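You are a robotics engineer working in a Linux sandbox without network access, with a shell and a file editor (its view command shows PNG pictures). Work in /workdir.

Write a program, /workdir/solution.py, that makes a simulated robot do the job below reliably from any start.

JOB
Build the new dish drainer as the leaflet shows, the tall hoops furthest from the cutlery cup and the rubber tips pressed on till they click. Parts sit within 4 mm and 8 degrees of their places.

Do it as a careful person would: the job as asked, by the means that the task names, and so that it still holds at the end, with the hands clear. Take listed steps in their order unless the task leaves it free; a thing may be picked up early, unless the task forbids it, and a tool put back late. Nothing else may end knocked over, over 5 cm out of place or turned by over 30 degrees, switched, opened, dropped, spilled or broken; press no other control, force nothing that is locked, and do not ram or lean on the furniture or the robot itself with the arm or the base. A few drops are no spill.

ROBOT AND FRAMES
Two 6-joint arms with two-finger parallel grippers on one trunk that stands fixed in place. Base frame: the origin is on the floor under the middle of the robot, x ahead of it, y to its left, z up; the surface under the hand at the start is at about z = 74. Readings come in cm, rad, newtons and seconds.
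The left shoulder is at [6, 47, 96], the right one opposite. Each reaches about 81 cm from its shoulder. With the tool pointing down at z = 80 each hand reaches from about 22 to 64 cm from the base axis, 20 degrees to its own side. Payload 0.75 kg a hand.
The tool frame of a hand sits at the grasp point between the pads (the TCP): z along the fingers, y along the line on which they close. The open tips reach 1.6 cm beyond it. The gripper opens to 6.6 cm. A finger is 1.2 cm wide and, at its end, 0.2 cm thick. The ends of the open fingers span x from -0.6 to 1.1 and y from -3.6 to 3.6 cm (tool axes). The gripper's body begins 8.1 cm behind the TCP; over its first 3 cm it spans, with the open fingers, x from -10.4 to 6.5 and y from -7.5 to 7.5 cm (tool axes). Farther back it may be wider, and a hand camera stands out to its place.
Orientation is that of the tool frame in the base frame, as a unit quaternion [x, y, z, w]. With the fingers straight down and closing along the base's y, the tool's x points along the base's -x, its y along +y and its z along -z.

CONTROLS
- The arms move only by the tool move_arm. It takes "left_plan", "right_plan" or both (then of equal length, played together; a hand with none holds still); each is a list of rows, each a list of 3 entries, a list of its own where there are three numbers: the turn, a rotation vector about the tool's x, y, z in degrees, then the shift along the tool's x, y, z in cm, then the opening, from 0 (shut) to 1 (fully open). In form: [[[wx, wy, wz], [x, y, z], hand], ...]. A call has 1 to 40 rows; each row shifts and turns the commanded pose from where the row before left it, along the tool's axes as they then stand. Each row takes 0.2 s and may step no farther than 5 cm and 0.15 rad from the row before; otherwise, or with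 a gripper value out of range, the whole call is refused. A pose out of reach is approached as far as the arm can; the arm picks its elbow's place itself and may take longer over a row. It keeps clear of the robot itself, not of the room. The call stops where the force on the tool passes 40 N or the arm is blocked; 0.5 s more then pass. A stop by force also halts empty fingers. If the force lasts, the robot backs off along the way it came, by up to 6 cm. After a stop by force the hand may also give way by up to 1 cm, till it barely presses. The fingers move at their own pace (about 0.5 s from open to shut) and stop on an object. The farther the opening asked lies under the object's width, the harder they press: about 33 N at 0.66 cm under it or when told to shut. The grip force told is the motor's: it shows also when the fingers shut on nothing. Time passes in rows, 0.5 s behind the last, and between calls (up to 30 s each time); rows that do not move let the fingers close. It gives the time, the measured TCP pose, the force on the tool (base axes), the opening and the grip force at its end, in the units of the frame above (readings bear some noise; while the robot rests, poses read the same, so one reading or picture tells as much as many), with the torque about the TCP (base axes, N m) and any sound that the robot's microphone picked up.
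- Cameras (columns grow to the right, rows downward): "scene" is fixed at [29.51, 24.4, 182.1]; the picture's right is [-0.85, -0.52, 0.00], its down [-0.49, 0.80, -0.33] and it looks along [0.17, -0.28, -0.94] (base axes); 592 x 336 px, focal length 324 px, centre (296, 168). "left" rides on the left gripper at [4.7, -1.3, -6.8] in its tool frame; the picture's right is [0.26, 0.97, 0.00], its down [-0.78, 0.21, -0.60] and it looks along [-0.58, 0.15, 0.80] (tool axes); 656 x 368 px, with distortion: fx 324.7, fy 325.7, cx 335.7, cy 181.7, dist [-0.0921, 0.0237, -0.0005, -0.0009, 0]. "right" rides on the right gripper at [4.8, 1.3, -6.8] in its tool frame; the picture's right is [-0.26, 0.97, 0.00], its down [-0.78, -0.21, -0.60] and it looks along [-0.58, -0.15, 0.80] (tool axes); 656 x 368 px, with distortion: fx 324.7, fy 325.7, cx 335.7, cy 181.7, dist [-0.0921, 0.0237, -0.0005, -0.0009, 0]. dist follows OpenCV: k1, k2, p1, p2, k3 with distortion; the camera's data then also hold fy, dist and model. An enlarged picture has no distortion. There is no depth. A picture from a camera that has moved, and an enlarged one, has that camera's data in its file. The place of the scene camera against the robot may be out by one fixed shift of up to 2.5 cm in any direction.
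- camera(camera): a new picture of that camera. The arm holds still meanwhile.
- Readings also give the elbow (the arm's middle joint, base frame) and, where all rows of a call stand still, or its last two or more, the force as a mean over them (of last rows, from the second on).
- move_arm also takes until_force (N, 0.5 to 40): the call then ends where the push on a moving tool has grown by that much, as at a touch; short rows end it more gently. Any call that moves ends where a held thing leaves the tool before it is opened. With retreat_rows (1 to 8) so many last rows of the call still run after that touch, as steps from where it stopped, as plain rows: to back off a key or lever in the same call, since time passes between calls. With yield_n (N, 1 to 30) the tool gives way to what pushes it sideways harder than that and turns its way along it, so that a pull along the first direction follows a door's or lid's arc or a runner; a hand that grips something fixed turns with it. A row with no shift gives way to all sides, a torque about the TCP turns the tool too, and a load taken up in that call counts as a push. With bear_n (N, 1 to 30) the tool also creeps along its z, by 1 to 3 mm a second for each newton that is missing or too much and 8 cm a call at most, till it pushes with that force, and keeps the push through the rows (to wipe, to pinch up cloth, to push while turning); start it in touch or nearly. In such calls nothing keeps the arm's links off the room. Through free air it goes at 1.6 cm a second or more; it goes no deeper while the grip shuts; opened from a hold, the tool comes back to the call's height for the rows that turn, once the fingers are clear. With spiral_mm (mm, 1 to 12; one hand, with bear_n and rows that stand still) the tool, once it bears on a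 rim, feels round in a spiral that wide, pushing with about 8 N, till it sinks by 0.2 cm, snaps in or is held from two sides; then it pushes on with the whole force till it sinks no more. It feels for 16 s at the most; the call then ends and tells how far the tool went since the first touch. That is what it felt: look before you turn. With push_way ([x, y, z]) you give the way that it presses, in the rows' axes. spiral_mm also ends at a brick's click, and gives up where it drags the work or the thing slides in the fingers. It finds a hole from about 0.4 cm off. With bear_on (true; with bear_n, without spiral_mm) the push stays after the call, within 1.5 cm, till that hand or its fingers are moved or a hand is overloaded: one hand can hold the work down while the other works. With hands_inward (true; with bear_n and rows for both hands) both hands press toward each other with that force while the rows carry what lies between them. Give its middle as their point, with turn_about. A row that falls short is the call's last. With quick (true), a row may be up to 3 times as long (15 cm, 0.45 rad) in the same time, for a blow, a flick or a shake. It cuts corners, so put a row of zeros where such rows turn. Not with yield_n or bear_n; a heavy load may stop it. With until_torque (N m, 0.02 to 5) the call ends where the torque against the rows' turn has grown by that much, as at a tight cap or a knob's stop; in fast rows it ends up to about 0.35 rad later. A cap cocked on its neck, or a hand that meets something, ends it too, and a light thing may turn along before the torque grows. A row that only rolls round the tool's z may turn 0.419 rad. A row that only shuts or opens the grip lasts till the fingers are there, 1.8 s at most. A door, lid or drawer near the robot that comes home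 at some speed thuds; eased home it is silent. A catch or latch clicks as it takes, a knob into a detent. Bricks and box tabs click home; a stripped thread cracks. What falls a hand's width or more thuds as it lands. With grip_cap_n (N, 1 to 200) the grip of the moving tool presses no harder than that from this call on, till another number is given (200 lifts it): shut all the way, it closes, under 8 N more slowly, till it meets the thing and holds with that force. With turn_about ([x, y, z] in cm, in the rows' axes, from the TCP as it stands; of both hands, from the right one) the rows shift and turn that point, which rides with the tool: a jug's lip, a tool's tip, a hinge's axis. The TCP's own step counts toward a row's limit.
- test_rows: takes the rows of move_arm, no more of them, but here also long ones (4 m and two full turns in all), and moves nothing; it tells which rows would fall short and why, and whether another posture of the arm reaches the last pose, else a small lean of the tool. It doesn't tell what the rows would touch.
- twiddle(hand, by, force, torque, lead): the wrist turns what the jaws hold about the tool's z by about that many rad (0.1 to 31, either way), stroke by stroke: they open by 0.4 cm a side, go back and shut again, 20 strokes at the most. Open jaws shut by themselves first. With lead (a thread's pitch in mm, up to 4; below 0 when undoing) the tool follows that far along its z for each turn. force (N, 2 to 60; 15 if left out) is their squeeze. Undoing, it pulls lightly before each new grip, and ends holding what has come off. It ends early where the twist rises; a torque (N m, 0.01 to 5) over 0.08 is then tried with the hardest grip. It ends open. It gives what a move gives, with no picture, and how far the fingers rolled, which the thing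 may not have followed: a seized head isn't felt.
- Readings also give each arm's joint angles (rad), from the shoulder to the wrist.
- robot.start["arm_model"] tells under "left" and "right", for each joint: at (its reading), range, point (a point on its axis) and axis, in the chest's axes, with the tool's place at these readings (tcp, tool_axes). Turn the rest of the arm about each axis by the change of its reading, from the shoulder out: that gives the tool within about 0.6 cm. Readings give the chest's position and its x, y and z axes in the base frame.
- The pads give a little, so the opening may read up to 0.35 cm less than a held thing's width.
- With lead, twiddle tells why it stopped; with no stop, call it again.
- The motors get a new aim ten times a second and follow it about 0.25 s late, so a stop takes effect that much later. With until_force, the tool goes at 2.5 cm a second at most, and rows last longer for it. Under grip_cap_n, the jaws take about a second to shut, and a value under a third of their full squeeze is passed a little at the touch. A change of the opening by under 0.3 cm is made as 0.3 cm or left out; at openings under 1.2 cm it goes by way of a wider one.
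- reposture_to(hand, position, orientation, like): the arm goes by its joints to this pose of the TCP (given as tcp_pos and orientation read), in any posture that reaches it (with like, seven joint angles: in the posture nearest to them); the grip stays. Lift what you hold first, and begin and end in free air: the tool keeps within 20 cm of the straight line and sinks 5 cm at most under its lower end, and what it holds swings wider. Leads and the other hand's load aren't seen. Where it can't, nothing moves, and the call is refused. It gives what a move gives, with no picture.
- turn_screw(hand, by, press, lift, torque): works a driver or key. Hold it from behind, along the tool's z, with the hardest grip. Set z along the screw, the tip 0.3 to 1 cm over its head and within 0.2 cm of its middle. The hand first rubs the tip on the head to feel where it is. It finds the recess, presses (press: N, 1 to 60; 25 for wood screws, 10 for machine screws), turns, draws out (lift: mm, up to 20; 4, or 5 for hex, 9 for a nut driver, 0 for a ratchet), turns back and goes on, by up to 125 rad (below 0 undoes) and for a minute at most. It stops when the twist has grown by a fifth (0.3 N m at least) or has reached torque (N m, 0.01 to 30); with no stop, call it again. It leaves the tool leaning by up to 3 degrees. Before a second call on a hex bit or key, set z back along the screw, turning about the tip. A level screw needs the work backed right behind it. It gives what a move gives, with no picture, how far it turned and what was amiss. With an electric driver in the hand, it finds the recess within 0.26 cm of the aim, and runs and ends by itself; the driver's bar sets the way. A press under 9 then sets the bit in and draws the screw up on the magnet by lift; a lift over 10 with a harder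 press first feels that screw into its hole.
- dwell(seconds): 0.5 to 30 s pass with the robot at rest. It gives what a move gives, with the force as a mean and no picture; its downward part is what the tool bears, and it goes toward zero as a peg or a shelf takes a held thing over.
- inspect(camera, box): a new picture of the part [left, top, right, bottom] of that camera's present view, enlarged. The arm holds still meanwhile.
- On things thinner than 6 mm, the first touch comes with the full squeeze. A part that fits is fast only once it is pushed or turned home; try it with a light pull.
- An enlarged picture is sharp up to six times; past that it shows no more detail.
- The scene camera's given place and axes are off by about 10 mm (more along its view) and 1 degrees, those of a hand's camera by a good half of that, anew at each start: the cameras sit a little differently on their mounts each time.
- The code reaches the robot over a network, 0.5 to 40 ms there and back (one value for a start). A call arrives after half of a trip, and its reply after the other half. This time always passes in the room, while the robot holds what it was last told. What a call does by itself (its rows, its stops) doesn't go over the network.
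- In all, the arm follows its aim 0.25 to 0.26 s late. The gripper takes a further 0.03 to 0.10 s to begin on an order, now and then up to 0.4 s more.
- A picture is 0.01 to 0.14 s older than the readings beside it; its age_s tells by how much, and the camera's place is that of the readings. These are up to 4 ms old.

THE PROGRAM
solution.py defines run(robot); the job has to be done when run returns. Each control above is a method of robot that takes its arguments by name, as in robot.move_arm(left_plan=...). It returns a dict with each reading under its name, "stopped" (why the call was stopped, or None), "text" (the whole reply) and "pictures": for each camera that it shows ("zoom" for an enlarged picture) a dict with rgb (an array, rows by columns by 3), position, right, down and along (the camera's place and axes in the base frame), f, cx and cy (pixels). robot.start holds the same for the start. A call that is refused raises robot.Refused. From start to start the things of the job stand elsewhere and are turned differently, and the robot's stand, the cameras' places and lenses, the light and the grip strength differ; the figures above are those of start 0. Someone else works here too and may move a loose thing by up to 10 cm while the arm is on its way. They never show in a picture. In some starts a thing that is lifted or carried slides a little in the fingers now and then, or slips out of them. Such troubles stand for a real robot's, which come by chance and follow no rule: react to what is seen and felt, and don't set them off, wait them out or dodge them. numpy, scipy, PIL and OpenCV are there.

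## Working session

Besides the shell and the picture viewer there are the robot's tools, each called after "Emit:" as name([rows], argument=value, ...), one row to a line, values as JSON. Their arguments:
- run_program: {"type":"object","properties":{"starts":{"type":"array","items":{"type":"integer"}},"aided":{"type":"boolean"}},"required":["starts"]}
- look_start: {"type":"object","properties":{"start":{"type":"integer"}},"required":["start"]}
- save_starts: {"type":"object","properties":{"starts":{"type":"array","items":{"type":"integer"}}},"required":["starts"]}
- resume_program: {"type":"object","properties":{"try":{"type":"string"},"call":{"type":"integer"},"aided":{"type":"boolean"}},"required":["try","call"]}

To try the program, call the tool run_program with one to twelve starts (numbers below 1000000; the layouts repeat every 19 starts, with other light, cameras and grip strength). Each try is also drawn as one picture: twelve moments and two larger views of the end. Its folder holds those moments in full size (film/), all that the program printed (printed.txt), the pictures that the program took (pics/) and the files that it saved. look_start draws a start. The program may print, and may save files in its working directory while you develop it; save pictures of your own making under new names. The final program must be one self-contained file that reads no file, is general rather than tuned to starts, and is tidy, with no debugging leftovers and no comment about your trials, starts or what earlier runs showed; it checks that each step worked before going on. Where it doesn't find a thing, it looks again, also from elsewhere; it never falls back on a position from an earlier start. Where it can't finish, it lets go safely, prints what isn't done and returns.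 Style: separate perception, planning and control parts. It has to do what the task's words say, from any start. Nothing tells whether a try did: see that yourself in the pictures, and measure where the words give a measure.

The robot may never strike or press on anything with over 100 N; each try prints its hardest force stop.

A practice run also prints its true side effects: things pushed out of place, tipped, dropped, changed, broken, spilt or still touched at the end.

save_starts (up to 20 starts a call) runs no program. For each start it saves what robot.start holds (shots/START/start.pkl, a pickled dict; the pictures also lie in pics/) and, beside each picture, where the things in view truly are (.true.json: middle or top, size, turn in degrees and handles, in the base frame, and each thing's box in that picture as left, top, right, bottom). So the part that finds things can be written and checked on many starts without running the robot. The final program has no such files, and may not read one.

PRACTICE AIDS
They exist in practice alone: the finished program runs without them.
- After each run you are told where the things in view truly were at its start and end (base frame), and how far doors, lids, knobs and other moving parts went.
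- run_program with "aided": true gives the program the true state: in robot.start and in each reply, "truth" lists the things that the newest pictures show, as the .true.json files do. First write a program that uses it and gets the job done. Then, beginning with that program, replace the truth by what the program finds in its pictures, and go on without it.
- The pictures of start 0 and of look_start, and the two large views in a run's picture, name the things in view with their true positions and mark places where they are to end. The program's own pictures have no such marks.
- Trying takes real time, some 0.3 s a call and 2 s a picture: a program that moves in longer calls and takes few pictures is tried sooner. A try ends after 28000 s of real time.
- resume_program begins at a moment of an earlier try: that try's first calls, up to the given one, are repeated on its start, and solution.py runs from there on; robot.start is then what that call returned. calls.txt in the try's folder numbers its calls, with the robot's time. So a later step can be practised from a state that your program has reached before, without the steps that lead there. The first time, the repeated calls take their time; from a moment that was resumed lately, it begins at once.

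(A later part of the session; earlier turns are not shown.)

Emit:
run_program(starts=[76,78,79,80,81,82,84,86])

```text
start 76: the program ran to its end; ended at 465 s after 229 calls; force stops 0; side effects: none; picture: runs/037_start76/film.png
truly, at the start (base frame, cm): drainer deck middle [48.1, -9.8, 75.5], turned -87.0 degrees; tall plate hoop middle [53.4, 32.8, 79.3], turned -93.0 degrees; tall plate hoop middle [37.7, 24.9, 79.3], turned -93.0 degrees; tall plate hoop middle [53.1, 24.2, 79.3], turned -93.0 degrees; tall plate hoop middle [38.1, 33.5, 79.3], turned -93.0 degrees; low saucer hoop middle [53.3, 28.5, 77.6], turned -93.0 degrees; low saucer hoop middle [37.5, 20.6, 77.6], turned -93.0 degrees; low saucer hoop middle [52.9, 19.9, 77.6], turned -93.0 degrees; low saucer hoop middle [37.9, 29.2, 77.6], turned -93.0 degrees; beech drainer handle middle [52.7, 15.6, 77.4], turned -93.0 degrees; beech drainer handle middle [37.3, 16.3, 77.4], turned -93.0 degrees; beech glass post middle [57.1, -33.8, 80.4], turned -90.0 degrees; beech glass post middle [57.1, -39.3, 80.4], turned -90.0 degrees; beech glass post middle [57.1, -44.8, 80.4], turned -90.0 degrees; black cutlery cup middle [44.8, -35.8, 78.4], turned -90.0 degrees; teal cutlery divider middle [50.3, -47.8, 79.3], turned -90.0 degrees
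truly, at the end (base frame, cm): drainer deck middle [45.5, -10.9, 75.5], turned -90.0 degrees; tall plate hoop middle [53.4, 32.8, 79.3], turned -93.0 degrees; tall plate hoop middle [37.7, 24.9, 79.3], turned -93.0 degrees; tall plate hoop middle [53.1, 24.2, 79.3], turned -93.0 degrees; tall plate hoop middle [38.1, 33.5, 79.3], turned -93.0 degrees; low saucer hoop middle [53.3, 28.5, 77.6], turned -93.0 degrees; low saucer hoop middle [37.3, 20.8, 77.6], turned -93.0 degrees; low saucer hoop middle [52.9, 19.9, 77.6], turned -93.0 degrees; low saucer hoop middle [37.9, 29.2, 77.6], turned -93.0 degrees; beech drainer handle middle [52.7, 15.6, 77.4], turned -93.0 degrees; beech drainer handle middle [40.5, 16.6, 76.1], turned 83.0 degrees; beech glass post middle [57.1, -33.8, 80.4], turned -90.0 degrees; beech glass post middle [57.1, -39.3, 80.4], turned -90.0 degrees; beech glass post middle [57.1, -44.8, 80.4], turned -90.0 degrees; black cutlery cup middle [44.8, -35.8, 78.4], turned -90.0 degrees; teal cutlery divider middle [50.3, -47.8, 79.3], turned -90.0 degrees

start 78: the program ran to its end; ended at 1820 s after 928 calls; force stops 0; side effects: none; picture: runs/037_start78/film.png
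truly, at the start (base frame, cm): drainer deck middle [43.0, 6.1, 75.5], turned -86.0 degrees; tall plate hoop middle [48.7, 47.1, 79.3], turned -94.0 degrees; tall plate hoop middle [32.7, 39.6, 79.3], turned -94.0 degrees; tall plate hoop middle [48.1, 38.5, 79.3], turned -94.0 degrees; tall plate hoop middle [33.3, 48.2, 79.3], turned -94.0 degrees; low saucer hoop middle [48.4, 42.8, 77.6], turned -94.0 degrees; low saucer hoop middle [32.4, 35.3, 77.6], turned -94.0 degrees; low saucer hoop middle [47.7, 34.2, 77.6], turned -94.0 degrees; low saucer hoop middle [33.0, 43.9, 77.6], turned -94.0 degrees; beech drainer handle middle [47.4, 29.9, 77.4], turned -94.0 degrees; beech drainer handle middle [32.1, 31.0, 77.4], turned -94.0 degrees; beech glass post middle [50.2, -18.8, 80.4], turned -91.0 degrees; beech glass post middle [50.2, -24.3, 80.4], turned -91.0 degrees; beech glass post middle [50.1, -29.8, 80.4], turned -91.0 degrees; black cutlery cup middle [37.9, -20.7, 78.4], turned -91.0 degrees; teal cutlery divider middle [43.3, -32.7, 79.3], turned -91.0 degrees
truly, at the end (base frame, cm): drainer deck middle [39.8, 5.3, 75.5], turned -91.0 degrees; tall plate hoop middle [48.7, 47.1, 79.3], turned -94.0 degrees; tall plate hoop middle [36.1, 17.8, 80.3], turned 89.0 degrees; tall plate hoop middle [48.1, 38.5, 79.3], turned -94.0 degrees; tall plate hoop middle [36.0, 15.4, 80.3], turned -91.0 degrees; low saucer hoop middle [48.4, 42.6, 77.6], turned -94.0 degrees; low saucer hoop middle [35.9, 7.4, 78.6], turned 89.0 degrees; low saucer hoop middle [47.8, 34.4, 77.6], turned -94.0 degrees; low saucer hoop middle [41.2, 28.5, 75.1], turned 161.0 degrees; beech drainer handle middle [47.4, 29.7, 77.4], turned -94.0 degrees; beech drainer handle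 middle [32.1, 31.2, 77.4], turned -94.0 degrees; beech glass post middle [50.2, -18.8, 80.4], turned -91.0 degrees; beech glass post middle [50.2, -24.3, 80.4], turned -91.0 degrees; beech glass post middle [50.1, -29.8, 80.4], turned -91.0 degrees; black cutlery cup middle [37.9, -20.7, 78.4], turned -91.0 degrees; teal cutlery divider middle [43.3, -32.7, 79.3], turned -91.0 degrees

start 79: the program ran to its end; ended at 912 s after 405 calls; force stops 0; side effects: none; picture: runs/037_start79/film.png
truly, at the start (base frame, cm): drainer deck middle [43.8, -4.6, 75.5], turned -95.0 degrees; tall plate hoop middle [46.8, 39.5, 79.3], turned -90.0 degrees; tall plate hoop middle [31.4, 30.9, 79.3], turned -90.0 degrees; tall plate hoop middle [46.8, 30.9, 79.3], turned -90.0 degrees; tall plate hoop middle [31.4, 39.5, 79.3], turned -90.0 degrees; low saucer hoop middle [46.8, 35.2, 77.6], turned -90.0 degrees; low saucer hoop middle [31.4, 26.6, 77.6], turned -90.0 degrees; low saucer hoop middle [46.8, 26.6, 77.6], turned -90.0 degrees; low saucer hoop middle [31.4, 35.2, 77.6], turned -90.0 degrees; beech drainer handle middle [46.8, 22.3, 77.4], turned -90.0 degrees; beech drainer handle middle [31.4, 22.3, 77.4], turned -90.0 degrees; beech glass post middle [52.1, -28.8, 80.4], turned -90.0 degrees; beech glass post middle [52.1, -34.3, 80.4], turned -90.0 degrees; beech glass post middle [52.1, -39.8, 80.4], turned -90.0 degrees; black cutlery cup middle [39.8, -30.8, 78.4], turned -90.0 degrees; teal cutlery divider middle [45.3, -42.8, 79.3], turned -90.0 degrees
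truly, at the end (base frame, cm): drainer deck middle [41.0, -5.3, 75.5], turned -99.0 degrees; tall plate hoop middle [46.8, 39.5, 79.3], turned -90.0 degrees; tall plate hoop middle [31.4, 30.9, 79.3], turned -90.0 degrees; tall plate hoop middle [46.8, 30.9, 79.3], turned -90.0 degrees; tall plate hoop middle [31.4, 39.5, 79.3], turned -90.0 degrees; low saucer hoop middle [46.8, 35.2, 77.6], turned -90.0 degrees; low saucer hoop middle [31.4, 26.6, 77.6], turned -90.0 degrees; low saucer hoop middle [46.8, 26.6, 77.6], turned -90.0 degrees; low saucer hoop middle [31.4, 35.2, 77.6], turned -90.0 degrees; beech drainer handle middle [46.8, 22.3, 77.4], turned -90.0 degrees; beech drainer handle middle [31.4, 22.3, 77.4], turned -90.0 degrees; beech glass post middle [52.1, -28.8, 80.4], turned -90.0 degrees; beech glass post middle [49.7, -3.1, 81.4], turned 6.0 degrees; beech glass post middle [59.0, -18.9, 74.7], turned 155.0 degrees; black cutlery cup middle [39.8, -30.8, 78.4], turned -90.0 degrees; teal cutlery divider middle [45.3, -42.8, 79.3], turned -90.0 degrees

start 80: the program ran to its end; ended at 732 s after 381 calls; force stops 0; side effects: none; picture: runs/037_start80/film.png
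truly, at the start (base frame, cm): drainer deck middle [47.7, 0.1, 75.5], turned -93.0 degrees; tall plate hoop middle [51.8, 44.8, 79.3], turned -92.0 degrees; tall plate hoop middle [36.2, 36.6, 79.3], turned -92.0 degrees; tall plate hoop middle [51.5, 36.2, 79.3], turned -92.0 degrees; tall plate hoop middle [36.4, 45.2, 79.3], turned -92.0 degrees; low saucer hoop middle [51.7, 40.5, 77.6], turned -92.0 degrees; low saucer hoop middle [36.0, 32.3, 77.6], turned -92.0 degrees; low saucer hoop middle [51.4, 31.9, 77.6], turned -92.0 degrees; low saucer hoop middle [36.3, 40.9, 77.6], turned -92.0 degrees; beech drainer handle middle [51.3, 27.6, 77.4], turned -92.0 degrees; beech drainer handle middle [35.9, 28.0, 77.4], turned -92.0 degrees; beech glass post middle [57.1, -23.8, 80.4], turned -90.0 degrees; beech glass post middle [57.1, -29.3, 80.4], turned -90.0 degrees; beech glass post middle [57.1, -34.8, 80.4], turned -90.0 degrees; black cutlery cup middle [44.8, -25.8, 78.4], turned -90.0 degrees; teal cutlery divider middle [50.3, -37.8, 79.3], turned -90.0 degrees
truly, at the end (base frame, cm): drainer deck middle [44.9, -0.8, 75.5], turned -97.0 degrees; tall plate hoop middle [51.8, 44.8, 79.3], turned -92.0 degrees; tall plate hoop middle [36.2, 36.6, 79.3], turned -92.0 degrees; tall plate hoop middle [51.5, 36.2, 79.3], turned -92.0 degrees; tall plate hoop middle [36.4, 45.2, 79.3], turned -92.0 degrees; low saucer hoop middle [51.7, 40.5, 77.6], turned -92.0 degrees; low saucer hoop middle [36.0, 32.3, 77.6], turned -92.0 degrees; low saucer hoop middle [51.4, 31.9, 77.6], turned -92.0 degrees; low saucer hoop middle [36.3, 40.9, 77.6], turned -92.0 degrees; beech drainer handle middle [51.3, 27.6, 77.4], turned -92.0 degrees; beech drainer handle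 middle [35.9, 28.0, 77.4], turned -92.0 degrees; beech glass post middle [53.5, 1.7, 81.4], turned 13.0 degrees; beech glass post middle [52.6, -5.7, 81.4], turned -67.0 degrees; beech glass post middle [57.1, -34.8, 80.4], turned -90.0 degrees; black cutlery cup middle [44.8, -25.8, 78.4], turned -90.0 degrees; teal cutlery divider middle [50.3, -37.8, 79.3], turned -90.0 degrees

start 81: the program ran to its end; ended at 575 s after 244 calls; force stops 0; side effects: none; picture: runs/037_start81/film.png
truly, at the start (base frame, cm): drainer deck middle [40.9, -3.0, 75.5], turned -91.0 degrees; tall plate hoop middle [50.0, 40.0, 79.3], turned -90.0 degrees; tall plate hoop middle [34.7, 31.3, 79.3], turned -90.0 degrees; tall plate hoop middle [50.1, 31.4, 79.3], turned -90.0 degrees; tall plate hoop middle [34.6, 39.9, 79.3], turned -90.0 degrees; low saucer hoop middle [50.0, 35.7, 77.6], turned -90.0 degrees; low saucer hoop middle [34.7, 27.0, 77.6], turned -90.0 degrees; low saucer hoop middle [50.1, 27.1, 77.6], turned -90.0 degrees; low saucer hoop middle [34.6, 35.6, 77.6], turned -90.0 degrees; beech drainer handle middle [50.1, 22.8, 77.4], turned -90.0 degrees; beech drainer handle middle [34.7, 22.7, 77.4], turned -90.0 degrees; beech glass post middle [52.2, -28.9, 80.4], turned -93.0 degrees; beech glass post middle [51.9, -34.4, 80.4], turned -93.0 degrees; beech glass post middle [51.7, -39.9, 80.4], turned -93.0 degrees; black cutlery cup middle [39.8, -30.3, 78.4], turned -93.0 degrees; teal cutlery divider middle [44.7, -42.6, 79.3], turned -93.0 degrees
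truly, at the end (base frame, cm): drainer deck middle [40.9, -3.0, 75.5], turned -91.0 degrees; tall plate hoop middle [50.0, 40.0, 79.3], turned -90.0 degrees; tall plate hoop middle [34.7, 31.3, 79.3], turned -90.0 degrees; tall plate hoop middle [50.1, 31.4, 79.3], turned -90.0 degrees; tall plate hoop middle [34.6, 39.9, 79.3], turned -90.0 degrees; low saucer hoop middle [50.0, 35.7, 77.6], turned -90.0 degrees; low saucer hoop middle [34.7, 27.0, 77.6], turned -90.0 degrees; low saucer hoop middle [50.1, 27.1, 77.6], turned -90.0 degrees; low saucer hoop middle [34.6, 35.6, 77.6], turned -90.0 degrees; beech drainer handle middle [50.1, 22.8, 77.4], turned -90.0 degrees; beech drainer handle middle [34.7, 22.7, 77.4], turned -90.0 degrees; beech glass post middle [52.2, -28.9, 80.4], turned -93.0 degrees; beech glass post middle [51.9, -34.4, 80.4], turned -93.0 degrees; beech glass post middle [51.7, -39.9, 80.4], turned -93.0 degrees; black cutlery cup middle [39.8, -30.3, 78.4], turned -93.0 degrees; teal cutlery divider middle [44.7, -42.6, 79.3], turned -93.0 degrees

start 82: the program ran to its end; ended at 925 s after 472 calls; force stops 0; side effects: none; picture: runs/037_start82/film.png
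truly, at the start (base frame, cm): drainer deck middle [53.8, 0.2, 75.5], turned -87.0 degrees; tall plate hoop middle [41.9, 32.9, 79.3], turned -84.0 degrees; tall plate hoop middle [57.2, 34.5, 79.3], turned -84.0 degrees; tall plate hoop middle [41.0, 41.5, 79.3], turned -84.0 degrees; low saucer hoop middle [56.7, 38.8, 77.6], turned -84.0 degrees; low saucer hoop middle [42.3, 28.6, 77.6], turned -84.0 degrees; low saucer hoop middle [57.6, 30.3, 77.6], turned -84.0 degrees; low saucer hoop middle [41.4, 37.2, 77.6], turned -84.0 degrees; beech drainer handle middle [58.1, 26.0, 77.4], turned -84.0 degrees; beech drainer handle middle [42.8, 24.4, 77.4], turned -84.0 degrees; beech glass post middle [62.1, -23.8, 80.4], turned -90.0 degrees; beech glass post middle [62.1, -29.3, 80.4], turned -90.0 degrees; beech glass post middle [62.1, -34.8, 80.4], turned -90.0 degrees; black cutlery cup middle [49.8, -25.8, 78.4], turned -90.0 degrees; teal cutlery divider middle [55.3, -37.8, 79.3], turned -90.0 degrees; black sponge dish middle [46.3, -37.8, 75.7], turned -90.0 degrees
truly, at the end (base frame, cm): drainer deck middle [52.0, -0.4, 75.5], turned -89.0 degrees; tall plate hoop middle [56.3, 43.1, 79.3], turned -84.0 degrees; tall plate hoop middle [41.9, 32.9, 79.3], turned -84.0 degrees; tall plate hoop middle [57.2, 34.5, 79.3], turned -84.0 degrees; tall plate hoop middle [41.0, 41.5, 79.3], turned -84.0 degrees; low saucer hoop middle [56.7, 38.8, 77.6], turned -84.0 degrees; low saucer hoop middle [42.3, 28.6, 77.6], turned -84.0 degrees; low saucer hoop middle [57.6, 30.3, 77.6], turned -84.0 degrees; low saucer hoop middle [41.4, 37.2, 77.6], turned -84.0 degrees; beech drainer handle middle [58.1, 26.0, 77.4], turned -84.0 degrees; beech drainer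 handle middle [42.8, 24.4, 77.4], turned -84.0 degrees; beech glass post middle [62.0, -23.8, 80.4], turned -90.0 degrees; beech glass post middle [62.0, -29.3, 80.4], turned -90.0 degrees; beech glass post middle [62.0, -34.8, 80.4], turned -90.0 degrees; black cutlery cup middle [47.6, -11.5, 79.4], turned -90.0 degrees; teal cutlery divider middle [47.6, -11.5, 80.7], turned -90.0 degrees

start 84: the program ran to its end; ended at 1351 s after 657 calls; force stops 0; side effects: none; picture: runs/037_start84/film.png
truly, at the start (base frame, cm): drainer deck middle [48.2, -3.5, 75.5], turned -91.0 degrees; tall plate hoop middle [51.3, 37.8, 79.3], turned -90.0 degrees; tall plate hoop middle [35.9, 29.3, 79.3], turned -90.0 degrees; tall plate hoop middle [51.3, 29.2, 79.3], turned -90.0 degrees; tall plate hoop middle [35.9, 37.9, 79.3], turned -90.0 degrees; low saucer hoop middle [51.3, 33.5, 77.6], turned -90.0 degrees; low saucer hoop middle [35.9, 25.0, 77.6], turned -90.0 degrees; low saucer hoop middle [51.3, 24.9, 77.6], turned -90.0 degrees; low saucer hoop middle [35.9, 33.6, 77.6], turned -90.0 degrees; beech drainer handle middle [51.3, 20.6, 77.4], turned -90.0 degrees; beech drainer handle middle [35.9, 20.7, 77.4], turned -90.0 degrees; beech glass post middle [57.8, -27.4, 80.4], turned -86.0 degrees; beech glass post middle [58.2, -32.9, 80.4], turned -86.0 degrees; beech glass post middle [58.6, -38.4, 80.4], turned -86.0 degrees; black cutlery cup middle [45.7, -30.4, 78.4], turned -86.0 degrees; teal cutlery divider middle [52.1, -41.9, 79.3], turned -86.0 degrees
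truly, at the end (base frame, cm): drainer deck middle [45.8, -4.2, 75.5], turned -95.0 degrees; tall plate hoop middle [51.3, 38.2, 79.3], turned -90.0 degrees; tall plate hoop middle [42.9, 8.5, 80.3], turned 85.0 degrees; tall plate hoop middle [51.3, 29.3, 79.3], turned -90.0 degrees; tall plate hoop middle [45.7, 34.4, 75.8], turned 36.0 degrees; low saucer hoop middle [51.3, 33.7, 77.6], turned -90.0 degrees; low saucer hoop middle [42.0, -1.8, 78.6], turned -95.0 degrees; low saucer hoop middle [51.3, 25.0, 77.6], turned -90.0 degrees; low saucer hoop middle [35.8, 33.6, 77.6], turned -91.0 degrees; beech drainer handle middle [51.2, 20.7, 77.4], turned -90.0 degrees; beech drainer handle middle [47.2, 11.7, 78.4], turned -95.0 degrees; beech glass post middle [62.0, -12.9, 75.6], turned 116.0 degrees; beech glass post middle [58.2, -32.9, 80.4], turned -86.0 degrees; beech glass post middle [58.6, -38.4, 80.4], turned -86.0 degrees; black cutlery cup middle [45.6, -30.4, 78.4], turned -86.0 degrees; teal cutlery divider middle [52.0, -41.9, 79.3], turned -86.0 degrees

start 86: the program ran to its end; ended at 965 s after 527 calls; force stops 0; side effects: none; picture: runs/037_start86/film.png
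truly, at the start (base frame, cm): drainer deck middle [41.9, -4.9, 75.5], turned -92.0 degrees; tall plate hoop middle [49.8, 39.1, 79.3], turned -93.0 degrees; tall plate hoop middle [34.1, 31.2, 79.3], turned -93.0 degrees; tall plate hoop middle [49.5, 30.5, 79.3], turned -93.0 degrees; tall plate hoop middle [34.5, 39.8, 79.3], turned -93.0 degrees; low saucer hoop middle [49.7, 34.8, 77.6], turned -93.0 degrees; low saucer hoop middle [33.9, 26.9, 77.6], turned -93.0 degrees; low saucer hoop middle [49.3, 26.2, 77.6], turned -93.0 degrees; low saucer hoop middle [34.3, 35.5, 77.6], turned -93.0 degrees; beech drainer handle middle [49.1, 21.9, 77.4], turned -93.0 degrees; beech drainer handle middle [33.7, 22.6, 77.4], turned -93.0 degrees; beech glass post middle [52.1, -28.8, 80.4], turned -90.0 degrees; beech glass post middle [52.1, -34.3, 80.4], turned -90.0 degrees; beech glass post middle [52.1, -39.8, 80.4], turned -90.0 degrees; black cutlery cup middle [39.8, -30.8, 78.4], turned -90.0 degrees; teal cutlery divider middle [45.3, -42.8, 79.3], turned -90.0 degrees
truly, at the end (base frame, cm): drainer deck middle [39.2, -5.6, 75.5], turned -96.0 degrees; tall plate hoop middle [50.5, 35.5, 79.3], turned -91.0 degrees; tall plate hoop middle [34.9, 27.4, 79.3], turned -91.0 degrees; tall plate hoop middle [50.3, 26.9, 79.3], turned -91.0 degrees; tall plate hoop middle [35.2, 35.8, 79.3], turned -91.0 degrees; low saucer hoop middle [50.4, 31.3, 77.6], turned -91.0 degrees; low saucer hoop middle [34.9, 23.0, 77.6], turned -91.0 degrees; low saucer hoop middle [50.2, 22.7, 77.6], turned -91.0 degrees; low saucer hoop middle [35.0, 31.6, 77.6], turned -91.0 degrees; beech drainer handle middle [50.3, 18.5, 77.4], turned -91.0 degrees; beech drainer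 handle middle [34.7, 18.6, 77.4], turned -91.0 degrees; beech glass post middle [47.8, -3.0, 81.4], turned 38.0 degrees; beech glass post middle [43.5, -13.1, 76.8], turned -70.0 degrees; beech glass post middle [52.1, -39.8, 80.4], turned -90.0 degrees; black cutlery cup middle [39.8, -30.8, 78.4], turned -90.0 degrees; teal cutlery divider middle [45.3, -42.8, 79.3], turned -90.0 degrees
```

```bash
cd /workdir; for r in runs/037_*; do echo "## $r"; grep "PRINT\|Traceback\|DROP\|REFUSED\| find .* of \|====" $r/log.txt | awk '$1>125' | sed 's/  */ /g; s/PRINT Looking again, as/>>/; s/real.*//' | cut -c1-110 | awk '{k=$0; sub(/^ *[0-9]+ [0-9]+/,"",k); if(k!=p) print; p=k}' | grep -v "find .* [2-9] of [2-9]" | head -14; done
```

```text
## runs/037_start76
 135 274 find handle 1 of 1 [40.42 14.01 77.30 h174 l113.4] 003_find
 161 317 >> no way was found to bring the handle to its place.
 227 453 PRINT gave up the handle would not go in
## runs/037_start78
 127 268 >> the left hand has lost what it held.
 145 313 find tall hoop 1 of 1 [37.93 30.20 77.63 h109 l92.0] 003_find
 183 381 >> the tall hoop has slid in the fingers.
 224 446 >> the tall hoop is not where it was.
 239 471 find tall hoop 1 of 1 [38.06 22.23 77.18 h5 l89.6] 012_find
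 344 628 ==== seat 3 tall hoop 
 355 648 DROP at [ 36.4 47. 102.4]
 358 654 >> the left hand has lost what it held.
 375 685 find tall hoop 0 of 1 023_find
 388 713 find tall hoop 0 of 1 024_find
 400 738 find tall hoop 1 of 1 [51.76 30.62 80.29 h-91 l90.4] 025_find
 413 764 >> the tall hoop is not where it was.
 440 823 find cup 1 of 1 [38.70 -20.37 74.36 h180 l0.8] 
 440 823 find sponge dish 1 of 1 [35.09 -32.40 74.26 h180 l1.3] 
## runs/037_start79
 152 347 >> the post did not go in.
 214 458 ==== seat 11 post 
 224 481 DROP at [ 46.6 -15. 124.6]
 227 489 >> the right hand has lost what it held.
 244 526 find post 1 of 1 [60.14 13.02 74.27 h2 l90.3] 011_find
 267 562 >> no way was found to bring the post to its place.
 403 900 PRINT gave up the post would not go in
## runs/037_start80
 166 330 ==== seat 12 post 
 217 400 ==== seat 13 tip 
 228 422 DROP at [39.9 -3.1 96.4]
 231 429 >> the right hand has lost what it held.
 249 470 find tip 1 of 1 [47.44 3.60 77.50 h24 l173.9] 012_find
 275 512 >> no way was found to bring the tip to its place.
 283 527 >> the tip is not where it was.
 311 590 find cup 1 of 1 [45.16 -25.66 74.35 h-1 l0.9] 
 311 590 find sponge dish 1 of 1 [41.70 -37.81 74.30 h-180 l0.4] 
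 311 590 find divider 1 of 1 [50.76 -37.82 74.46 h91 l1.0] 
 311 590 find post 1 of 1 [57.54 -34.76 74.46 h54 l0.4] 
 324 626 find tip 1 of 1 [44.79 2.81 77.42 h97 l176.9] 018_find
 324 626 >> no way was found to bring the tip to its place.
 379 720 PRINT gave up the tip would not go in
## runs/037_start81
 137 304 find cup 1 of 1 [40.24 -30.26 74.28 h177 l0.6] 
 137 304 find sponge dish 1 of 1 [36.08 -42.18 74.16 h-2 l0.7] 
 137 304 find divider 1 of 1 [45.47 -42.50 74.28 h-98 l1.3] 
 137 304 find post 0 of 3 001_find
 162 348 find post 1 of 1 [52.33 -34.36 74.35 h-82 l0.1] 
 162 348 ==== seat 16 sponge dish 
 162 348 >> no way was found to bring the sponge dish to its place.
 242 568 PRINT gave up the sponge dish would not go in
## runs/037_start82
 142 289 DROP at [ 43. -37.1 81.7]
 145 297 >> the right hand has lost what it held.
 169 331 find sponge dish 0 of 1 006_find
 182 369 find sponge dish 1 of 1 [46.29 -36.73 74.26 h2 l0.9] 
 244 487 ==== seat 17 cup 
 266 534 DROP at [ 48.4 -11.6 86.3]
 269 538 >> the right hand has lost what it held.
 294 594 find cup 1 of 1 [48.01 -11.74 76.06 h-180 l6.7] 016_find
 332 669 ==== seat 18 divider 
 343 687 DROP at [ 51.9 -19.1 96.6]
 346 691 >> the right hand has lost what it held.
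 369 732 find divider 0 of 1 024_find
 382 759 find divider 0 of 1 025_find
 394 782 find divider 1 of 1 [48.98 -21.15 74.64 h175 l91.1] 026_find
## runs/037_start84
 142 305 find handle 0 of 1 003_find
 154 331 find handle 0 of 1 004_find
 166 364 find handle 0 of 1 005_find
 178 388 find handle 0 of 1 006_find
 190 419 find handle 1 of 1 [28.19 17.88 75.43 h-111 l88.3] 007_find
 246 545 ==== seat 2 tall hoop 
 256 559 DROP at [46.6 34.8 97.9]
 259 568 >> the left hand has lost what it held.
 278 610 find tall hoop 0 of 1 015_find
 290 636 find tall hoop 0 of 1 016_find
 302 658 find tall hoop 0 of 1 017_find
 314 690 find tall hoop 1 of 1 [51.62 38.54 74.44 h0 l2.3] 
 357 768 ==== seat 6 low hoop 
 366 783 DROP at [33.7 25.1 83.9]
## runs/037_start86
 141 308 ==== seat 11 post 
 151 333 DROP at [ 49.4 -21.6 101.6]
 154 344 >> the right hand has lost what it held.
 172 378 find post 1 of 1 [53.40 17.59 74.93 h87 l91.4] 007_find
 195 416 >> no way was found to bring the post to its place.
 215 447 >> the fingers did not close on the post.
 390 744 >> the fingers did not get round the post.
 412 776 >> the fingers did not close on the post.
 444 824 >> no way was found to bring the post to its place.
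 478 878 >> the fingers did not close on the post.
 497 918 >> the fingers did not get round the post.
 516 947 >> the fingers did not close on the post.
 525 960 PRINT gave up the post would not go in
```

```bash
cd /workdir && wc -c src/*.py && ls runs | tail -20
```

```text
   847 src/00_head.py
  2817 src/10_geometry.py
  4263 src/15_body.py
  4603 src/20_kit.py
  1963 src/25_robot_shape.py
  5144 src/30_kinematics.py
  6177 src/40_view.py
 10122 src/42_calib.py
 10066 src/44_fit.py
  7512 src/46_search.py
  8086 src/50_world.py
  4284 src/52_sights.py
  7686 src/54_grasps.py
  8923 src/56_plan.py
  6527 src/70_arm.py
  2894 src/72_mover.py
 10573 src/74_inspector.py
 12167 src/76_handler.py
 10239 src/90_job.py
124893 total
035_start30
035_start32
035_start50
035_start53
036_start67
036_start68
036_start69
036_start70
036_start71
036_start72
036_start73
036_start74
037_start76
037_start78
037_start79
037_start80
037_start81
037_start82
037_start84
037_start86
```

```bash
cd /workdir && cat src/90_job.py
```

```text
# ======================================================================================
# The job
# ======================================================================================
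class Job:
    """Fills the seats one by one, and puts right what goes wrong on the way."""

    PATIENCE = 20

    def __init__(self, robot):
        self.world = World({hand: Arm(robot, hand) for hand in HANDS})
        self.mover = Mover(self.world)
        self.inspector = Inspector(self.world, self.mover)
        self.handler = Handler(self.world, self.mover, self.inspector)
        self.seats = leaflet_steps()

    def missing(self):
        wanted = collections.Counter(seat.kind for seat in self.seats)
        return wanted - collections.Counter(part.kind for part in self.world.parts)

    def free_arms(self):
        return [arm for arm in self.world.arms.values() if not self.world.held_by(arm)]

    def nearest_arm(self, place):
        return min(self.free_arms(), key=lambda arm: np.linalg.norm(arm.chain.shoulder - place))

    def look_over(self, middle, reach, kinds, upright):
        """Takes the missing parts of these kinds that are within reach of middle into the world."""
        world = self.world
        arms = [self.nearest_arm(np.r_[middle, world.table])] if abs(middle[1]) > 12 else self.free_arms()
        search = self.inspector.seek(arms, np.r_[middle - reach, world.table], np.r_[middle + reach, world.table + 14])
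        for kind in kinds if search else []:
            if count := self.missing()[kind]:
                world.parts += [Part(world, kind, frame) for frame in search.find(kind, count, world.things(), upright)]

    def survey(self, hint=None):
        """Finds all missing parts: on their trays, round the hinted place, or anywhere on the table."""
        world = self.world
        for wider in (0, 4, 8):
            for place, kinds in TRAYS:
                if sum(self.missing()[kind] for kind in kinds) > (hint is not None and not wider):
                    self.look_over(apply(world.leaflet, [*place, 0])[:2], np.array([20, 17]) + wider, kinds, True)
            if self.missing() and hint is not None:
                self.look_over(hint[:2], np.array([13, 13]) + wider, self.missing(), False)
        for place in itertools.product((0, -25, 25, -48, 48), (-8, 12)):
            if self.missing():
                self.look_over(apply(world.leaflet, [*place, 0])[:2], np.array([17, 17]), self.missing(), False)
        if self.missing():
            raise Trouble("not found: " + ", ".join(kind.name for kind in self.missing()))
        world.surveyed = True

    def find_anew(self, part):
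        """Searches for a lost part. If no hand had it, its neighbours may have been moved as well."""
        world, hint = self.world, apply(part.pose, part.body.middle)
        gone = [other for other in world.parts if other is part or other.carrier is part
                or not (part.holder or part.placed or other.holder or other.placed)]
        world.parts = [other for other in world.parts if other not in gone]
        for seat in self.seats:
            seat.part = None if seat.part in gone else seat.part
        try:
            self.clear_hands()
        finally:
            world.surveyed = False
        self.take_stock(hint)

    def take_stock(self, hint=None):
        self.clear_hands()
        self.inspector.deck(self.nearest_arm(self.world.deck[:3, 3]))
        self.survey(hint)

    def clear_hands(self):
        for arm in self.world.arms.values():
            if not self.world.held_by(arm) and arm.jaws == 0:
                arm.set_jaws(arm.opening + 1.25)
            self.mover.withdraw(arm)

    def recover(self, part, lost):
        """After a mishap with this part: gets the hands clear and finds out where the part is."""
        part.mishaps += 1
        if part.holder:
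            part.holder.feel()
            if part.holder.emptied:
                return self.find_anew(part)
            if lost and not self.inspector.near_hand(part):
                self.handler.put_away(part)
        if lost and not part.holder:
            return self.find_anew(part)
        self.clear_hands()
        if not part.holder:
            self.inspector.at_rest(self.nearest_arm(part.pose[:3, 3]), part)

    def seated(self, seat):
        """Whether the seat's part sits as it should."""
        part = seat.part
        if part.kind is TIP or seat.base and not seat.base.part:
            return True
        error = inverse(self.world.seat_pose(seat)) @ part.pose
        turn = abs(wrapped(heading(error), np.pi)) if part.kind.turns == 2 else 0
        steepest = 0.05 if part.body.hollow else min(0.39 / part.body.middle[2], 0.115)
        return np.hypot(*error[:2, 3]) < 0.55 and abs(error[2, 3]) < 0.34 and turn < 0.1 and lean(error) < steepest

    def choose(self, seat):
        """The part to go on with, and the best plan for it. A part in a hand comes first, then a stray one."""
        world, best = self.world, NO_PLAN
        loose = sorted((part for part in world.parts if part.kind is seat.kind and not part.placed), key=lambda part: part.pose[0, 3])
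        strays = [part for part in loose if lean(part.pose) > 0.25 or abs(apply(inverse(world.deck), part.pose[:3, 3])[0]) < 18]
        candidates = [part for part in loose if part.holder] or strays or loose
        chosen = min(candidates, key=lambda part: part.mishaps)
        for part in candidates:
            plan = Planner(world, part, world.seat_pose(seat)).plan(best.cost - 0.3)
            if plan.cost < best.cost - 0.3:
                best, chosen = plan, part
        return chosen, best

    def advance(self, seat, part, plan):
        """Does the next step toward filling a seat."""
        if not plan.way:
            if part.holder:
                self.handler.put_away(part)
            raise Trouble(f"no way was found to bring the {part.kind.name} to its place")
        if not part.holder:
            self.handler.pick(part, plan.first)
        elif plan.way == "pass":
            self.handler.hand_over(part, plan.second)
        elif plan.way == "rest":
            self.handler.set_down(part, plan.second)
        else:
            self.handler.insert(part, seat, plan.second)

    def attempt(self, action, part=None):
        """Does something, with this part or with none, and recovers if it goes wrong."""
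        for _ in range(4):
            try:
                return action()
            except Trouble as trouble:
                print(f"Looking again, as {trouble}.")
                lost = isinstance(trouble, Lost) and trouble.part in self.world.parts
                part = trouble.part if lost else part
                action = functools.partial(self.recover, part, lost) if part in self.world.parts else self.take_stock
        raise Trouble("one mishap followed another")

    def empty_seat(self):
        """The first seat that is still to be filled. A part that sits badly counts as loose again."""
        for seat in self.seats:
            if seat.part and not self.seated(seat):
                print(f"The {seat.kind.name} does not sit right.")
                seat.part.pass_to(None)
                seat.part.mishaps += 1
                seat.part = None
        held = [part.kind for part in self.world.parts if part.holder]
        empty = [seat for seat in self.seats if not seat.part and (not seat.base or seat.base.part)]
        return next((seat for seat in empty if seat.kind in held or not held), None)

    def overreach(self, seat):
        """How far to draw the deck in, if this seat is far for the right hand. It always stays near its first place."""
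        world = self.world
        beyond = np.linalg.norm(world.seat_pose(seat)[:2, 3] - world.arms["right"].chain.shoulder[:2]) - 65.5
        allowed = 3.5 - gap(world.deck, world.leaflet)[0]
        return min(beyond + 2, allowed) if beyond > 0 and allowed > 1 and len(self.free_arms()) == 2 else 0

    def draw_near(self, distance):
        self.handler.draw_deck(hold_on_deck(self.world, self.world.arms["right"]), distance)

    def build(self):
        steps = collections.Counter()
        while seat := self.empty_seat():
            steps[seat] += 1
            if steps[seat] > self.PATIENCE:
                raise Trouble(f"the {seat.kind.name} would not go in")
            if self.missing():
                self.attempt(self.survey)
            part, plan = self.choose(seat)
            if (seat.kind is DISH or not plan.way) and steps[seat] % 4 and (distance := self.overreach(seat)):
                self.attempt(functools.partial(self.draw_near, distance))
            else:
                self.attempt(functools.partial(self.advance, seat, part, plan), part)

    def check(self):
        """Looks at all parts once more, and tells whether they sit as they should."""
        for part in self.inspector.overview([seat.part for seat in self.seats]):
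            self.inspector.at_rest(self.nearest_arm(part.pose[:3, 3]), part)
        return not self.empty_seat()

    def complete(self):
        for _ in range(4):
            self.build()
            if self.attempt(self.check):
                return
        raise Trouble("not all parts stay in their places")

    def park(self):
        for arm in self.world.arms.values():
            self.mover.park(arm)

    def leave(self):
        """Puts down what the hands hold, and takes them out of the way."""
        for arm in self.world.arms.values():
            with contextlib.suppress(Trouble):
                if part := self.world.held_by(arm):
                    self.handler.put_away(part)
            with contextlib.suppress(Trouble):
                self.mover.park(arm)

    def run(self):
        try:
            self.park()
            self.inspector.calibrate()
            self.complete()
            print("The drainer is built.")
        except Trouble as trouble:
            undone = collections.Counter(seat.kind.name for seat in self.seats if not seat.part)
            print(f"Gave up: {trouble}. Not put in:", ", ".join(f"{name} ({count})" for name, count in undone.items()))
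        finally:
            self.leave()


def run(robot):
    Job(robot).run()
```

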